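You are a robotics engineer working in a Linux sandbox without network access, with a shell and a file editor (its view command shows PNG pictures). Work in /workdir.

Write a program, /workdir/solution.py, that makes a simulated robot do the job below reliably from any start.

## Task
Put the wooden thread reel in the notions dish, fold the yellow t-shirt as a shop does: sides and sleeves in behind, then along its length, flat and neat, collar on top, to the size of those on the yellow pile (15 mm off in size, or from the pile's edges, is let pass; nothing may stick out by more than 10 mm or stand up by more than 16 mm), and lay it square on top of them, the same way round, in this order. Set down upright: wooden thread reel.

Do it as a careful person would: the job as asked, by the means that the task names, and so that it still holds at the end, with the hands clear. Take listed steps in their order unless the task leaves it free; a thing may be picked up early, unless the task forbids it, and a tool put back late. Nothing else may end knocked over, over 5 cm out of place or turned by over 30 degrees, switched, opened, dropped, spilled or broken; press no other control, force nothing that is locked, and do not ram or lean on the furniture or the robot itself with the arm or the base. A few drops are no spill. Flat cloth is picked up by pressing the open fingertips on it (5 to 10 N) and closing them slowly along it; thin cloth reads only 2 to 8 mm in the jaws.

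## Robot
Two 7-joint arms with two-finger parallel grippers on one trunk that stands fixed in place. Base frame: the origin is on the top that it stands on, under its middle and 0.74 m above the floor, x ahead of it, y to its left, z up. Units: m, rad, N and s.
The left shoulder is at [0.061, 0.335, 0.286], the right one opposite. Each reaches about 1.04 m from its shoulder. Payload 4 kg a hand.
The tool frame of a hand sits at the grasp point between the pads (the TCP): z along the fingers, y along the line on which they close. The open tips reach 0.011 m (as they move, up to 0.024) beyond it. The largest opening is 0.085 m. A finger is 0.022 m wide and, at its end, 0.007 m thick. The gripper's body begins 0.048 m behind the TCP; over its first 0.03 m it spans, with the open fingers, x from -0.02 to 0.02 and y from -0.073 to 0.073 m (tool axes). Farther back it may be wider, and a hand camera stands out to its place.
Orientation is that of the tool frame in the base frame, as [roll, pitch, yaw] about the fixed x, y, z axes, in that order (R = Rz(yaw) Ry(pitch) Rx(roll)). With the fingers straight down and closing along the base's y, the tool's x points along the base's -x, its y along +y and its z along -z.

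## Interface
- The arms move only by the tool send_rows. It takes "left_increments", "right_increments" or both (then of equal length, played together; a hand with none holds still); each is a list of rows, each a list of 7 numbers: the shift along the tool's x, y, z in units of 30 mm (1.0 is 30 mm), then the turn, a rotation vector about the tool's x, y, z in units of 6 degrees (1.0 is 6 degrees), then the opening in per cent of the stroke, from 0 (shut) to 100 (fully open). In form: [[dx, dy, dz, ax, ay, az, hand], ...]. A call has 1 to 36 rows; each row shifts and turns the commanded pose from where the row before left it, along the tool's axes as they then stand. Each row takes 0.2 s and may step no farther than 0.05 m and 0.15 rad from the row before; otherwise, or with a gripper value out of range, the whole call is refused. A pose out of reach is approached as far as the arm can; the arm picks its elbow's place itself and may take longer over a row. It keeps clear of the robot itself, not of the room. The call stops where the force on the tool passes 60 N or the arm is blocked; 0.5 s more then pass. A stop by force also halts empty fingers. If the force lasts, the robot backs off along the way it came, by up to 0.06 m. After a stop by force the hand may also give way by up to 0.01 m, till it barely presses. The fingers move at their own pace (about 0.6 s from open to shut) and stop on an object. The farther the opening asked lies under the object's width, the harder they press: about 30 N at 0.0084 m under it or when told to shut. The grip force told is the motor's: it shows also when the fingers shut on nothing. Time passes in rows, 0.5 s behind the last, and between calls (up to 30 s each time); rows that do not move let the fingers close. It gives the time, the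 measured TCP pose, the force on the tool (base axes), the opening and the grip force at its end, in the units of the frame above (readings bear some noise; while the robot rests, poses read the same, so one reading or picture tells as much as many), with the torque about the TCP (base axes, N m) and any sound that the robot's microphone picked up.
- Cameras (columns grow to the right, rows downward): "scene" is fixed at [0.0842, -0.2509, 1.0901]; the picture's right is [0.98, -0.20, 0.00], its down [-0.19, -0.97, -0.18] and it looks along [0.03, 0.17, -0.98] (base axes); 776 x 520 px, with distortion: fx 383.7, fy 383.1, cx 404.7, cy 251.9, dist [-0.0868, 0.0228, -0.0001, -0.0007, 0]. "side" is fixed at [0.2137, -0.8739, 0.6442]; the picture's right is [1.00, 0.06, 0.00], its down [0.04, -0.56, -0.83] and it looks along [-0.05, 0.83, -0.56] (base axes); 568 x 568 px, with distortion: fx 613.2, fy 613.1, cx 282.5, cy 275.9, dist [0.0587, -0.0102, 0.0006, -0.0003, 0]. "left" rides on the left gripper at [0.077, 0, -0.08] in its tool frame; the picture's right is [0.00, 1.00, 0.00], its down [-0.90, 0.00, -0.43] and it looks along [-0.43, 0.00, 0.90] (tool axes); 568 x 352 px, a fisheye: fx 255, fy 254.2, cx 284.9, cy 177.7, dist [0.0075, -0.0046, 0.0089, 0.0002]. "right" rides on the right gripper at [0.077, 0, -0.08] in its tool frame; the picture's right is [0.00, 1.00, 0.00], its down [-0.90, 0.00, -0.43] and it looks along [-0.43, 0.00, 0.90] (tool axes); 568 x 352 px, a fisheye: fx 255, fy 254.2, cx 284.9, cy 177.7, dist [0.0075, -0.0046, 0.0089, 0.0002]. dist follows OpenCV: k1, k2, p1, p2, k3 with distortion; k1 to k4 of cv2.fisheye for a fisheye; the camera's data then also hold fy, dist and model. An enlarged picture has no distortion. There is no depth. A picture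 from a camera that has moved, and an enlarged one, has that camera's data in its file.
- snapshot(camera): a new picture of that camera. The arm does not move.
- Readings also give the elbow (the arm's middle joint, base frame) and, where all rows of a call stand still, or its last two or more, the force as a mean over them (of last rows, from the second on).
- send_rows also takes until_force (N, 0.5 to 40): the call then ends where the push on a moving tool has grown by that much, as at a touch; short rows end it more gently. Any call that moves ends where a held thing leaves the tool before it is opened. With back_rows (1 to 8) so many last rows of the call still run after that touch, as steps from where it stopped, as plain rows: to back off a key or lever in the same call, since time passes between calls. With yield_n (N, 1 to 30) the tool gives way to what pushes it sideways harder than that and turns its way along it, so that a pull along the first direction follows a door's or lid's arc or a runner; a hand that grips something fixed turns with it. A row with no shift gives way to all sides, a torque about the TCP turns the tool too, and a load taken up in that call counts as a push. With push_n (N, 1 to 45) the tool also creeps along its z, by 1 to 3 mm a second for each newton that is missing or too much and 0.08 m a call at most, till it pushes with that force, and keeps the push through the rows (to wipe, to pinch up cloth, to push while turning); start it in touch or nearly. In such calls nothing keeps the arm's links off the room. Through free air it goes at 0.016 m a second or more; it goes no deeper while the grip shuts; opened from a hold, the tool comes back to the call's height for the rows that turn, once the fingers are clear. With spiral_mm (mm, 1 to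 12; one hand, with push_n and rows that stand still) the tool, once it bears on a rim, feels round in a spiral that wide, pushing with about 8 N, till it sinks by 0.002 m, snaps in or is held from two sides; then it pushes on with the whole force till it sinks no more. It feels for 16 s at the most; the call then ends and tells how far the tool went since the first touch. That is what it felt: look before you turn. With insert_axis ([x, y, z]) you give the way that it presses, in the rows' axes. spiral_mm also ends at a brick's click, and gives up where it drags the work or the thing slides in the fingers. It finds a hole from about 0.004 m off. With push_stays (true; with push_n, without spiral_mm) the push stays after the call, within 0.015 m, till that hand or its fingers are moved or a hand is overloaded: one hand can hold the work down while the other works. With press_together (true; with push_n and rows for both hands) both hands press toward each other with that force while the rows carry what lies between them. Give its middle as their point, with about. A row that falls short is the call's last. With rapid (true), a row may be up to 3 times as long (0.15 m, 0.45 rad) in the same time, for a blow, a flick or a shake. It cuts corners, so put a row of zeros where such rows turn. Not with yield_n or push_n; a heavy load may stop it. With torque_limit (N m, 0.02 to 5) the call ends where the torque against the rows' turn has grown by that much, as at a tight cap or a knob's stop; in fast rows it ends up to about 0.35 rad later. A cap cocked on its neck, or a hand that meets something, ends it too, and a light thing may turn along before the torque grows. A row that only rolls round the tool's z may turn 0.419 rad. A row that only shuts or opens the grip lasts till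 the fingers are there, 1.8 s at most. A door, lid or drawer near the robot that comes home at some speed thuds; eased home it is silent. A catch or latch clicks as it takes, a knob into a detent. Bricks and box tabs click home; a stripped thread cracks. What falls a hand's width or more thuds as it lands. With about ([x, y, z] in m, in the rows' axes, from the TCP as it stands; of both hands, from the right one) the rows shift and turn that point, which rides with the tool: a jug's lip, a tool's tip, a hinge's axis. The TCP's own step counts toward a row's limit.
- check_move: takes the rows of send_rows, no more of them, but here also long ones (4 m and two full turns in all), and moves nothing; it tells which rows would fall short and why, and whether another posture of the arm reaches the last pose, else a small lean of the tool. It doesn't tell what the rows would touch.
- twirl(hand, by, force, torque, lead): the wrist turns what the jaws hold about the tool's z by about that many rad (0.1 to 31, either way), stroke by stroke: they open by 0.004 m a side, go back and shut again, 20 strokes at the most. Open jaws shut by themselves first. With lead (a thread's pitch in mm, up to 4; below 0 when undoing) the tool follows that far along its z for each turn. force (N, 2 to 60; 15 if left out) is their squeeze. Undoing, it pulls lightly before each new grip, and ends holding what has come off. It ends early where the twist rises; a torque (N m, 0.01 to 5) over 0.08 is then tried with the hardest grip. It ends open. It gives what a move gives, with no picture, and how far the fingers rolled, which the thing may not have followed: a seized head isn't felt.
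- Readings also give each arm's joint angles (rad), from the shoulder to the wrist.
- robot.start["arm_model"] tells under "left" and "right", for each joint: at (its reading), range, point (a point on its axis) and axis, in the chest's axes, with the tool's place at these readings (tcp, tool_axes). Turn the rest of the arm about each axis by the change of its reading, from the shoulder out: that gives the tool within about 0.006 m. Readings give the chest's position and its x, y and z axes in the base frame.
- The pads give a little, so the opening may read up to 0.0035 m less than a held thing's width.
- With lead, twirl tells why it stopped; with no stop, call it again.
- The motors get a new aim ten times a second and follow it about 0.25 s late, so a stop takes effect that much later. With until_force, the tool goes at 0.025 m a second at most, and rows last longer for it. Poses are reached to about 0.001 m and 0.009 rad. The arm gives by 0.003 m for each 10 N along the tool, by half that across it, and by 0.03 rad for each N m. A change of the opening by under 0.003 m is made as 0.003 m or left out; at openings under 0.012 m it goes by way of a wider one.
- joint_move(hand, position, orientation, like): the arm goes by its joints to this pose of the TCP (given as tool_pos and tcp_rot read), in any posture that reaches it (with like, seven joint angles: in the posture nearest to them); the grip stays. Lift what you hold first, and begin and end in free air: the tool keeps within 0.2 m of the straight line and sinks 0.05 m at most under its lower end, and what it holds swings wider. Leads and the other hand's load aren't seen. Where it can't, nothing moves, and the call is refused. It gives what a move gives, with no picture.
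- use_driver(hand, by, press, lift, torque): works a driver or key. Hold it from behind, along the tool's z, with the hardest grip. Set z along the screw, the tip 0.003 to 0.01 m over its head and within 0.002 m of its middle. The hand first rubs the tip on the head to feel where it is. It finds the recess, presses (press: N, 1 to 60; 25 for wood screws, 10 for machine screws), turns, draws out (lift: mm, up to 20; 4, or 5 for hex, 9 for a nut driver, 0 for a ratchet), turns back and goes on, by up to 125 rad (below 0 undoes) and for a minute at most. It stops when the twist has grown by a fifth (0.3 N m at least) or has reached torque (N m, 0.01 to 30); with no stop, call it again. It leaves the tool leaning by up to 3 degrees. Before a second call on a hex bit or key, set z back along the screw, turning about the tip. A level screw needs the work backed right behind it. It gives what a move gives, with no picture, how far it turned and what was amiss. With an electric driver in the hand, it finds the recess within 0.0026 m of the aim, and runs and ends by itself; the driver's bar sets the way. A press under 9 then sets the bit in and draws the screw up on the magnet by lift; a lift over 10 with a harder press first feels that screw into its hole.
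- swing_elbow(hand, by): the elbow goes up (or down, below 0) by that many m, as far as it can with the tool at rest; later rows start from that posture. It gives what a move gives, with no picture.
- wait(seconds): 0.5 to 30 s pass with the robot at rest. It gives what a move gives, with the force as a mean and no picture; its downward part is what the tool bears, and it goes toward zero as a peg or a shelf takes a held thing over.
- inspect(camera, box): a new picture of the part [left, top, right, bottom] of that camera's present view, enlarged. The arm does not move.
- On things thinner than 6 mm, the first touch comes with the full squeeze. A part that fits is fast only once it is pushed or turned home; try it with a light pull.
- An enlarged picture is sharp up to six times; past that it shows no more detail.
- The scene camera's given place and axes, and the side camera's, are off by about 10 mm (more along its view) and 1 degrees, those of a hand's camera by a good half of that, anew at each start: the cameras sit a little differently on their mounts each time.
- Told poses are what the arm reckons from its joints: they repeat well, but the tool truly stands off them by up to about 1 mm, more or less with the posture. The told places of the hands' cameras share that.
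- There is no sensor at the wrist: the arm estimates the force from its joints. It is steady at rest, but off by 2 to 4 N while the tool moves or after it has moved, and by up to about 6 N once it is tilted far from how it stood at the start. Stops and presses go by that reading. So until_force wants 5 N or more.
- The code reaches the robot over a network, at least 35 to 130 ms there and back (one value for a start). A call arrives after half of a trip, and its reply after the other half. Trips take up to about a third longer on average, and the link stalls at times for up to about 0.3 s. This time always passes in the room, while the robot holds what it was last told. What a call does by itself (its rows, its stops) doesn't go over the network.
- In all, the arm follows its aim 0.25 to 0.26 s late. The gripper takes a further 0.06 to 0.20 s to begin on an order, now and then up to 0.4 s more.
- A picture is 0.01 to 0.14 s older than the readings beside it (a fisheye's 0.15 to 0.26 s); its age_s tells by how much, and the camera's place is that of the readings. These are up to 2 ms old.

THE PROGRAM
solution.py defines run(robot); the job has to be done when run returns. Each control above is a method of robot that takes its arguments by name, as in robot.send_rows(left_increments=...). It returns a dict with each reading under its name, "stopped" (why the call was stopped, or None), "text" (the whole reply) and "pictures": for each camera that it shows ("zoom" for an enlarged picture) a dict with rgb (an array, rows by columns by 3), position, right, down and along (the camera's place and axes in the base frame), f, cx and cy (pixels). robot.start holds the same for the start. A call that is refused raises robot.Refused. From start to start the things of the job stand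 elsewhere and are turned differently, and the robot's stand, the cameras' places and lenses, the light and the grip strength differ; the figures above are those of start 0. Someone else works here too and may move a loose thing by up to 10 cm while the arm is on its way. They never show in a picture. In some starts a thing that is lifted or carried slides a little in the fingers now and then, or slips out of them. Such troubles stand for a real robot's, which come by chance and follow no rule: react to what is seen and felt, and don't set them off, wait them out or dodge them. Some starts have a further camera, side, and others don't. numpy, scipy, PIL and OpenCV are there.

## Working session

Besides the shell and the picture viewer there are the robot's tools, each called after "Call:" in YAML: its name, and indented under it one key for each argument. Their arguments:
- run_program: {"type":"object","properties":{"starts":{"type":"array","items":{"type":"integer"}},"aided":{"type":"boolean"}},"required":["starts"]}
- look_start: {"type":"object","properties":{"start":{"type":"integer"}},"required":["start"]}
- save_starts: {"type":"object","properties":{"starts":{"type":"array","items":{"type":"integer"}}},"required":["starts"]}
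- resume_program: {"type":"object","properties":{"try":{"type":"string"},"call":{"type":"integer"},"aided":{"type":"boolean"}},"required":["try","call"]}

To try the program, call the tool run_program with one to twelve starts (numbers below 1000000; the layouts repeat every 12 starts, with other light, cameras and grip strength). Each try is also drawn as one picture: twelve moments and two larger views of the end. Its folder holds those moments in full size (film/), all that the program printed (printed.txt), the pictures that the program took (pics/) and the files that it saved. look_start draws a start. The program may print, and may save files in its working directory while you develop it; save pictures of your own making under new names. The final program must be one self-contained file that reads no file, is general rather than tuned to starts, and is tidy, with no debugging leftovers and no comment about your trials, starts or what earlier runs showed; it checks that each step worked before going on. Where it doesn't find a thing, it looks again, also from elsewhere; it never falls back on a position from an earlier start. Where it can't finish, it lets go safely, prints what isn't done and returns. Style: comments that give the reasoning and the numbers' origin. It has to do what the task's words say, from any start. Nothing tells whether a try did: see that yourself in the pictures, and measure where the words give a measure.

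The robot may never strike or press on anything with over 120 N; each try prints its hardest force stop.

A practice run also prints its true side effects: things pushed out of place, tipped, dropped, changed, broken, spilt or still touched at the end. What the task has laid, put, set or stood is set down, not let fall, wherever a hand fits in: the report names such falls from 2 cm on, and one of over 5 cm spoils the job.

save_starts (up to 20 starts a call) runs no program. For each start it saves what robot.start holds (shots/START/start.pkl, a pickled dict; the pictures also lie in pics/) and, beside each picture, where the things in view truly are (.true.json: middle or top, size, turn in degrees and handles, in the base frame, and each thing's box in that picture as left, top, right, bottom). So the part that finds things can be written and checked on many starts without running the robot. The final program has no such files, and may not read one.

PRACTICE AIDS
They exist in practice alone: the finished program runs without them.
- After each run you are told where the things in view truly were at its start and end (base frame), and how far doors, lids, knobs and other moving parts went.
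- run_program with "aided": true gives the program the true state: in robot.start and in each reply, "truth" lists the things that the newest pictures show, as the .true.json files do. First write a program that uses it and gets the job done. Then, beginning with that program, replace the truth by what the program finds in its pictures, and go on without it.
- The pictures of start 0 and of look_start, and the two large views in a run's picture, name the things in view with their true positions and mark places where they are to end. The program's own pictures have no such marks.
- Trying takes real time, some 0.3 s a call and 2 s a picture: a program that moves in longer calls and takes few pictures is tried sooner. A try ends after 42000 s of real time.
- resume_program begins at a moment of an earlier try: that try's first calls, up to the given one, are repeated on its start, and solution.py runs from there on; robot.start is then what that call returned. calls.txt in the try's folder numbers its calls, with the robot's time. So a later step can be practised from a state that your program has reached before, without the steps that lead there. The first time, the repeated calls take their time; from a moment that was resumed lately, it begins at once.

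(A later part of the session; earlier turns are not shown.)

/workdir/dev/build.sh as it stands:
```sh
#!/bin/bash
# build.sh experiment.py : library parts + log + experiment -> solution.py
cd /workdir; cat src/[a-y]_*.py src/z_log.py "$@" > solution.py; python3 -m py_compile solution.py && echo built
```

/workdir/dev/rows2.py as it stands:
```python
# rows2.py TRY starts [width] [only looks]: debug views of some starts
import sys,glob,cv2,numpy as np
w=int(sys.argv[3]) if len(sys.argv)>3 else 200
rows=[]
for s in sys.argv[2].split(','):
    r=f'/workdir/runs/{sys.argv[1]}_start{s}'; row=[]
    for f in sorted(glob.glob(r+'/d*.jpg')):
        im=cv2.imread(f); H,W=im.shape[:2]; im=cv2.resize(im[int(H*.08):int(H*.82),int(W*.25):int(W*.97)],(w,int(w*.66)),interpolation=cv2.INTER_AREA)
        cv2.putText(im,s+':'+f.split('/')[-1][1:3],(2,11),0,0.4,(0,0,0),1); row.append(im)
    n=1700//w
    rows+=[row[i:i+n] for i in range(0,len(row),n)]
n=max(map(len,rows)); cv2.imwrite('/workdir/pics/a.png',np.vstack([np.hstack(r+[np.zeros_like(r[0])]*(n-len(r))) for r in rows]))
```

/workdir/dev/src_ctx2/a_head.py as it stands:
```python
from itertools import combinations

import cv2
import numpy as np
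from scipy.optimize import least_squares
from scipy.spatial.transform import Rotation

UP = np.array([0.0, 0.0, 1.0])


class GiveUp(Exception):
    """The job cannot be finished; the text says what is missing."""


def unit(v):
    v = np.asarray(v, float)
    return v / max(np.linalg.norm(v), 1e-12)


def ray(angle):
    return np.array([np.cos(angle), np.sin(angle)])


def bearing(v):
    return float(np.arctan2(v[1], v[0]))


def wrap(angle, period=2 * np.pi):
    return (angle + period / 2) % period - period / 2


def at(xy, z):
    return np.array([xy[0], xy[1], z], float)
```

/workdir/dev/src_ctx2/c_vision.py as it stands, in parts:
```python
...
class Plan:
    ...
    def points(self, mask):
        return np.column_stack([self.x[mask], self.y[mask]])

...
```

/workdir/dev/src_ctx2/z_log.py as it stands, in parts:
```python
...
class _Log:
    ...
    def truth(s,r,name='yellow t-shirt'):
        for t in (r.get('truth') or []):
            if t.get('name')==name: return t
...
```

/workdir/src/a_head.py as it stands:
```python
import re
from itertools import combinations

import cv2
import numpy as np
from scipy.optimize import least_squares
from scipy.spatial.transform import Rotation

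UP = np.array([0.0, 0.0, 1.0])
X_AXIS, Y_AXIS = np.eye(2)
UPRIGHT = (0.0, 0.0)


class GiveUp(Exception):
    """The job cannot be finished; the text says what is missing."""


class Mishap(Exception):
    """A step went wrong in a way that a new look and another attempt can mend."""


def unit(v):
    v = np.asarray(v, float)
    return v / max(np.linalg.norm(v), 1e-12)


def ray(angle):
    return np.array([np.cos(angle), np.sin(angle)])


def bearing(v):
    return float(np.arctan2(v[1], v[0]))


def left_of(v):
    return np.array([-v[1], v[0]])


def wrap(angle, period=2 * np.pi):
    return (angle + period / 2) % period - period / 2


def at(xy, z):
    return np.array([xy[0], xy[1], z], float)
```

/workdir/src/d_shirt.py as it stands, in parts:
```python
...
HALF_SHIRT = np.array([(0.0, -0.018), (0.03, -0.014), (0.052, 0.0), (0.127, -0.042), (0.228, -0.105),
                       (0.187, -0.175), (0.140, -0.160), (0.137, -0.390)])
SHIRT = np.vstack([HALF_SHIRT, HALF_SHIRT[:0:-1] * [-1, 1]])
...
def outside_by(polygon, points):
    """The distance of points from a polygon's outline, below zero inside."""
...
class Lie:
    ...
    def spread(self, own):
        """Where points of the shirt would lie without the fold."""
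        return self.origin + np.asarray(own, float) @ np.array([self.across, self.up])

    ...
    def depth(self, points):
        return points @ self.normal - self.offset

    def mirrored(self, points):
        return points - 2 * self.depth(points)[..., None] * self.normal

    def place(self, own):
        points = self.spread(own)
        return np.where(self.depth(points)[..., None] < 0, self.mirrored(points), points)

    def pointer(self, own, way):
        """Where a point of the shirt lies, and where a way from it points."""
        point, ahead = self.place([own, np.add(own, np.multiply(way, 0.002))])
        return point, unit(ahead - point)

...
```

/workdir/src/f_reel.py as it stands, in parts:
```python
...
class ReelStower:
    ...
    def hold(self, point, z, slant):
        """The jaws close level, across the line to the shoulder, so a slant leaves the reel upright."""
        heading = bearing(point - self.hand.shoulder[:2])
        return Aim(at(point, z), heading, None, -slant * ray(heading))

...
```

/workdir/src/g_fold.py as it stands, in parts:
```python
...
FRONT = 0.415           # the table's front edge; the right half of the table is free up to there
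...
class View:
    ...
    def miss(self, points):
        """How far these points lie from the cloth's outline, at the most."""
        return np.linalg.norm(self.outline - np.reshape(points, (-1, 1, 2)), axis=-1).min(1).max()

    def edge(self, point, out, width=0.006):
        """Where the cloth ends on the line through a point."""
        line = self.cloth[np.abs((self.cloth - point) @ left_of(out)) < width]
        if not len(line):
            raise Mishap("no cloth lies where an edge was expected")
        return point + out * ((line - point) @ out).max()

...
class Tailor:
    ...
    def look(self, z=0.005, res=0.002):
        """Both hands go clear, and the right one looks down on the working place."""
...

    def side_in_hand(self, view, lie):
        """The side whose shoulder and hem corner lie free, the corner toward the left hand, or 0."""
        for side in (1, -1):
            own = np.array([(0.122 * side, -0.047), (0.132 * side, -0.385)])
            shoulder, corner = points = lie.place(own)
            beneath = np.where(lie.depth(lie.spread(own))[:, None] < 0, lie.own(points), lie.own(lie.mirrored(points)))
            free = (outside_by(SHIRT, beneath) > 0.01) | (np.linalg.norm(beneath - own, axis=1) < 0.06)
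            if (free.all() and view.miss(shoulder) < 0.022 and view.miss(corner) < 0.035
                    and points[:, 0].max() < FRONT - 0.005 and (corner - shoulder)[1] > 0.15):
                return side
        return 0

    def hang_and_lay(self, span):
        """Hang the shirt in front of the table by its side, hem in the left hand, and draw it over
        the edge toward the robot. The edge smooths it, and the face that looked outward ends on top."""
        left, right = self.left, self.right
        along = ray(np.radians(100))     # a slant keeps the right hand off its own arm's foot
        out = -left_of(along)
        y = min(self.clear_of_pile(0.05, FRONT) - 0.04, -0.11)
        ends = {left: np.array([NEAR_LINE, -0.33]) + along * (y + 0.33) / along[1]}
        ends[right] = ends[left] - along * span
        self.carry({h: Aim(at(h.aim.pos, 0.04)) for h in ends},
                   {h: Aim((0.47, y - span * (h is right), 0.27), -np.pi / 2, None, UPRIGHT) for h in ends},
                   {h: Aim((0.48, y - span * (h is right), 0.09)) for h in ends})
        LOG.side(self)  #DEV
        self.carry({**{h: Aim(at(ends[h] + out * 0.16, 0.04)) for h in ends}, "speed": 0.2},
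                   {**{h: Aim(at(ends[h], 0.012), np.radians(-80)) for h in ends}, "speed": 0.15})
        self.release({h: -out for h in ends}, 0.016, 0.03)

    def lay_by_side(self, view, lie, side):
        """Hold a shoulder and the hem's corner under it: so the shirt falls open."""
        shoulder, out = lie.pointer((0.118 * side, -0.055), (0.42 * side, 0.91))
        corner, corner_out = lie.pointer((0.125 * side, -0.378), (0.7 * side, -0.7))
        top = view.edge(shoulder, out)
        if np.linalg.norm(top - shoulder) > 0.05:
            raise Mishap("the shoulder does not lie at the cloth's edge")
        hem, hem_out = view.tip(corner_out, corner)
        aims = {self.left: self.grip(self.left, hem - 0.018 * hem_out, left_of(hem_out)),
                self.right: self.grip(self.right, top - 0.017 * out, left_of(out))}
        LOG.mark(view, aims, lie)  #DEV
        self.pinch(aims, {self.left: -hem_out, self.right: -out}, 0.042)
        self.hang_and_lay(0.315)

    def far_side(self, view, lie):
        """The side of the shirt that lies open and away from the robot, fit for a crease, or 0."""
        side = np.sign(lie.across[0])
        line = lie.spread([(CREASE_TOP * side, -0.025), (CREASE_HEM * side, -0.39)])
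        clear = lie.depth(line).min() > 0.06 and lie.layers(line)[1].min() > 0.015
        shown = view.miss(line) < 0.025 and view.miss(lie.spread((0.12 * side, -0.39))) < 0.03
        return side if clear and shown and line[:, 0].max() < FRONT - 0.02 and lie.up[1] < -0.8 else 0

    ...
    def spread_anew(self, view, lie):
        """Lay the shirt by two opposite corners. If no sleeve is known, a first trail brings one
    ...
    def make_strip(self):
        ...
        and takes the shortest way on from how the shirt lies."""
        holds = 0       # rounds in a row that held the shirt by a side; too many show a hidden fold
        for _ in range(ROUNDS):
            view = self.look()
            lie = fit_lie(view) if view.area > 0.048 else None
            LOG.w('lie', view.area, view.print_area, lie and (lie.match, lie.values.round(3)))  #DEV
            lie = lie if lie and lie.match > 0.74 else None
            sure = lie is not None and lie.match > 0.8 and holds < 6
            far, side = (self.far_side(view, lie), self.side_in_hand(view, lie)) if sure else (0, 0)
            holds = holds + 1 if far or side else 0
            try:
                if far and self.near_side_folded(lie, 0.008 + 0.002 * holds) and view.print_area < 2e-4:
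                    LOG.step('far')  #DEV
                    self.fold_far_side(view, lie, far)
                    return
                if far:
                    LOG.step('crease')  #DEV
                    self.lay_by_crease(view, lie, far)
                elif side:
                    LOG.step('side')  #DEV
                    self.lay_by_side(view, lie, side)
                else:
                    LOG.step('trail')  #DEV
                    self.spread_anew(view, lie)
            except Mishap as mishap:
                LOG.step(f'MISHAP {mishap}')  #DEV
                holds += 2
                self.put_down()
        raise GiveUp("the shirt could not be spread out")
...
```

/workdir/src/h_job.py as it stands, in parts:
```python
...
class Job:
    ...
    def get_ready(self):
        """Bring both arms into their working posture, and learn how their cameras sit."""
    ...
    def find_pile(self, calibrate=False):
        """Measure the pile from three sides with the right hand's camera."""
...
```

View /workdir/pics/a.png

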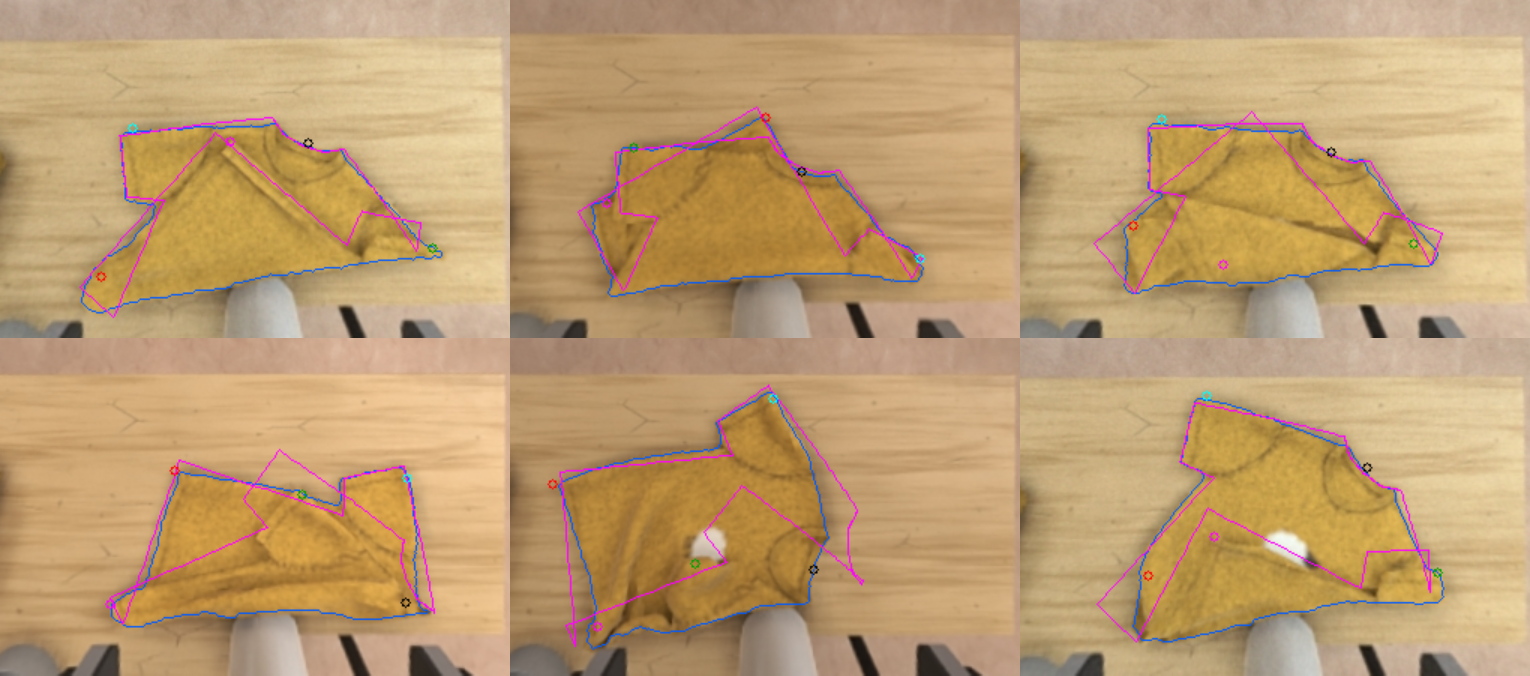

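```bash
cd /workdir; python3 - <<'E'
s=open('/workdir/src/g_fold.py').read()
def cut(a,b,new):
    global s
    i=s.index(a); j=s.index(b,i) if b else len(s); s=s[:i]+new+s[j:]
cut('    def side_in_hand','    def hang_and_lay','''    def side_hold(self, view, lie):
        """A point of a shoulder's seam and the hem's corner under it that both lie free, the corner
        toward the left hand (in the shirt's own frame), or None."""
        for u, side in product((0.122, 0.088, 0.155, 0.06), (1, -1)):
            own = np.array([(u * side, np.interp(u, *HALF_SHIRT[2:5].T) - 0.008), (0.132 * side, -0.385)])
            shoulder, corner = points = lie.place(own)
            beneath = np.where(lie.depth(lie.spread(own))[:, None] < 0, lie.own(points), lie.own(lie.mirrored(points)))
            free = (outside_by(SHIRT, beneath) > 0.018) | (np.linalg.norm(beneath - own, axis=1) < 0.075)
            if (free.all() and view.miss(shoulder) < 0.022 and view.miss(corner) < 0.033
                    and points[:, 0].max() < FRONT - 0.005 and (corner - shoulder)[1] > 0.15):
                return own
        return None

''')
cut('    def lay_by_side','        top = view.edge(shoulder','''    def lay_by_side(self, view, lie, hold):
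        """Hold a shoulder and the hem's corner under it: so the shirt falls open."""
        side = np.sign(hold[1, 0])
        shoulder, out = lie.pointer(hold[0], (0.45 * side, 0.89))
        corner, corner_out = lie.pointer(hold[1], (0.7 * side, -0.7))
''')
s=s.replace("self.hang_and_lay(0.315)","self.hang_and_lay(np.linalg.norm(hold[0] - hold[1]) - 0.02)")
s=s.replace("shown = view.miss(line) < 0.025 and view.miss(lie.spread((0.12 * side, -0.39))) < 0.03","shown = view.miss(line[0]) < 0.045 and view.miss([line[1], lie.spread((0.12 * side, -0.39))]) < 0.028")
s=s.replace('''            far, side = (self.far_side(view, lie), self.side_in_hand(view, lie)) if sure else (0, 0)
            holds = holds + 1 if far or side else 0''','''            far, hold = (self.far_side(view, lie), self.side_hold(view, lie)) if sure else (0, None)
            holds = holds + 1 if far or hold is not None else 0''')
s=s.replace("elif side:","elif hold is not None:").replace("self.lay_by_side(view, lie, side)","self.lay_by_side(view, lie, hold)")
open('/workdir/src/g_fold.py','w').write(s)
s=open('/workdir/src/a_head.py').read().replace("import combinations","import combinations, product"); open('/workdir/src/a_head.py','w').write(s)
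E
python3 dev/dry2.py 022 | sed 's/ [0-9]*:trail//g'; dev/build.sh dev/e26.py
```

```text
022_start0
022_start1 037:side 084:crease 093:far 101:side
022_start11 037:crease 047:crease 058:far 066:side
022_start2 036:crease 046:crease 056:far
022_start4 080:side 089:crease 099:crease 109:far
022_start6 234:side
022_start7 118:side 192:crease 199:far 206:crease
022_start9 037:side 095:side 145:side 164:side
fold_length the strip did not follow the hands
lay_on_pile ok
/tmp/tmpr9e_8tma
built
```

```bash
cd /workdir; cat > dev/e27.py <<'E'
def run(robot):
    J=Job(robot); T=J.tailor; A=J.arms
    J.get_ready(); J.stower.run(); J.find_pile(True)
    T.spread_anew(T.look(),None); T.look()
E
dev/build.sh dev/e27.py
```

```text
built
```

Call:
run_program:
  starts: [21]
  aided: true

```text
start 21: the program ran to its end; ended at 97 s after 47 calls; force stops 0; side effects: none; picture: runs/030_start21/film.png
truly, at the start (base frame, m): wooden thread reel middle [0.174, 0.385, 0.025], turned 64.0 degrees; notions dish top [0.284, 0.309, 0.004], turned 98.0 degrees; yellow t-shirt middle [0.271, -0.165, 0.029], its own corners (two of the hem, then the upper outer ends) [[0.334, -0.159, 0.002], [0.297, -0.215, 0.002], [0.254, -0.25, 0.004], [0.255, -0.133, 0.001]], the middle of its top edge [0.246, -0.222, 0.027], 21% lying open; folded yellow t-shirt middle [0.214, 0.108, 0.03], turned 67.0 degrees; folded yellow t-shirt middle [0.227, 0.113, 0.01], turned 64.0 degrees
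truly, at the end (base frame, m): wooden thread reel middle [0.28, 0.309, 0.029], turned 34.0 degrees; notions dish top [0.284, 0.309, 0.004], turned 98.0 degrees; yellow t-shirt middle [0.284, -0.485, 0.017], its own corners (two of the hem, then the upper outer ends) [[0.286, -0.605, 0.001], [0.26, -0.656, 0.002], [0.211, -0.364, 0.001], [0.358, -0.401, 0.001]], the middle of its top edge [0.223, -0.351, 0.002], 36% lying open; notions dish middle [0.284, 0.309, 0.014], turned 98.0 degrees; folded yellow t-shirt middle [0.214, 0.108, 0.03], turned 67.0 degrees; folded yellow t-shirt middle [0.227, 0.113, 0.01], turned 64.0 degrees
truly, parts that move: red bobbins drawer slides from 0 (shut) to 129 (open) mm: 0 at the start, 0 to 0 on the way, 0 at the end; red thread drawer slides from 0 (shut) to 129 (open) mm: 0 at the start, 0 to 0 on the way, 0 at the end; red beads drawer slides from 0 (shut) to 129 (open) mm: 0 at the start, 0 to 0 on the way, 0 at the end; red buttons drawer slides from 0 (shut) to 129 (open) mm: 0 at the start, 0 to 0 on the way, 0 at the end; pink beads drawer slides from 0 (shut) to 129 (open) mm: 0 at the start, 0 to 0 on the way, 0 at the end; pink buttons drawer slides from 0 (shut) to 129 (open) mm: 0 at the start, 0 to 0 on the way, 0 at the end; pink thread drawer slides from 0 (shut) to 129 (open) mm: 0 at the start, 0 to 0 on the way, 0 at the end
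```

```bash
cd /workdir; grep -v '^    [LRT] ' runs/030_start21/log.txt | cut -c1-200 | tail -42; python3 dev/rows2.py 030 21 500
```

```text
[9.3 r6] jump 
[17.4 r12] jump 
[21.5 r16] go 16 rows {} arrived=True 
[24.4 r18] go 10 rows {} arrived=True 
[27.1 r21] go 10 rows {} arrived=True 
[30.3 r24] go 9 rows {} arrived=True 
reel [0.28332311 0.30416539] [0.179 0.378] False
[32.9 r27] go 7 rows {} arrived=True 
[34.1 r28] go 2 rows {} arrived=True 
[36.8 r30] go 2 rows {'until_force': 10} arrived=True 
[38.4 r32] go 4 rows {} arrived=True 
[39.6 r33] go 3 rows {} arrived=True 
[42.2 r35] go 6 rows {} arrived=True 
[44.9 r38] go 1 rows {'until_force': 5} arrived=False stopped in row 1 (left hand): the force on the tool changed by as much as was asked; the commanded pose now lies on the row's line, as far along a
    >> stopped in row 1 (left hand): the force on the tool changed by as much as was asked; the commanded pose now lies on the row's line, as far along as the tool got
[48.1 r40] go 8 rows {} arrived=True 
[49.9 r42] go 5 rows {} arrived=True 
reel [0.28230318 0.30421385] [0.28  0.304] True
[52.5 r44] go 5 rows {} arrived=True 
[55.7 r46] go 12 rows {} arrived=True 
[58.9 r49] go 12 rows {} arrived=True 
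[62.2 r51] go 9 rows {} arrived=True 
[63.9 r53] go 4 rows {} arrived=True 
[66.5 r55] go 9 rows {} arrived=True 
[69.8 r58] go 9 rows {} arrived=True 
pile [0.21583642 0.11002301] 65.8100698521325 dict_values([array([ 0.00268253, -0.00101976, -0.0112033 , -0.00047791,  0.01082841,
        0.01693148]), array([-0.00568968,  0.00232522,  0.00803933, -0.0018511 , -0.00344273,
        0.00113946])])
[74.9 r63] go 18 rows {} arrived=True 
[77.5 r65] go 6 rows {} arrived=True 
[80.8 r73] go 12 rows {} arrived=True 
[82.6 r87] go 6 rows {} arrived=True 
[87.2 r117] go 16 rows {} arrived=True 
[91.5 r143] go 18 rows {} arrived=True 
[92.9 r151] go 4 rows {} arrived=True 
[96.3 r155] go 10 rows {} arrived=True 
```

```bash
cd /workdir; dev/build.sh dev/e26.py
```

```text
built
```

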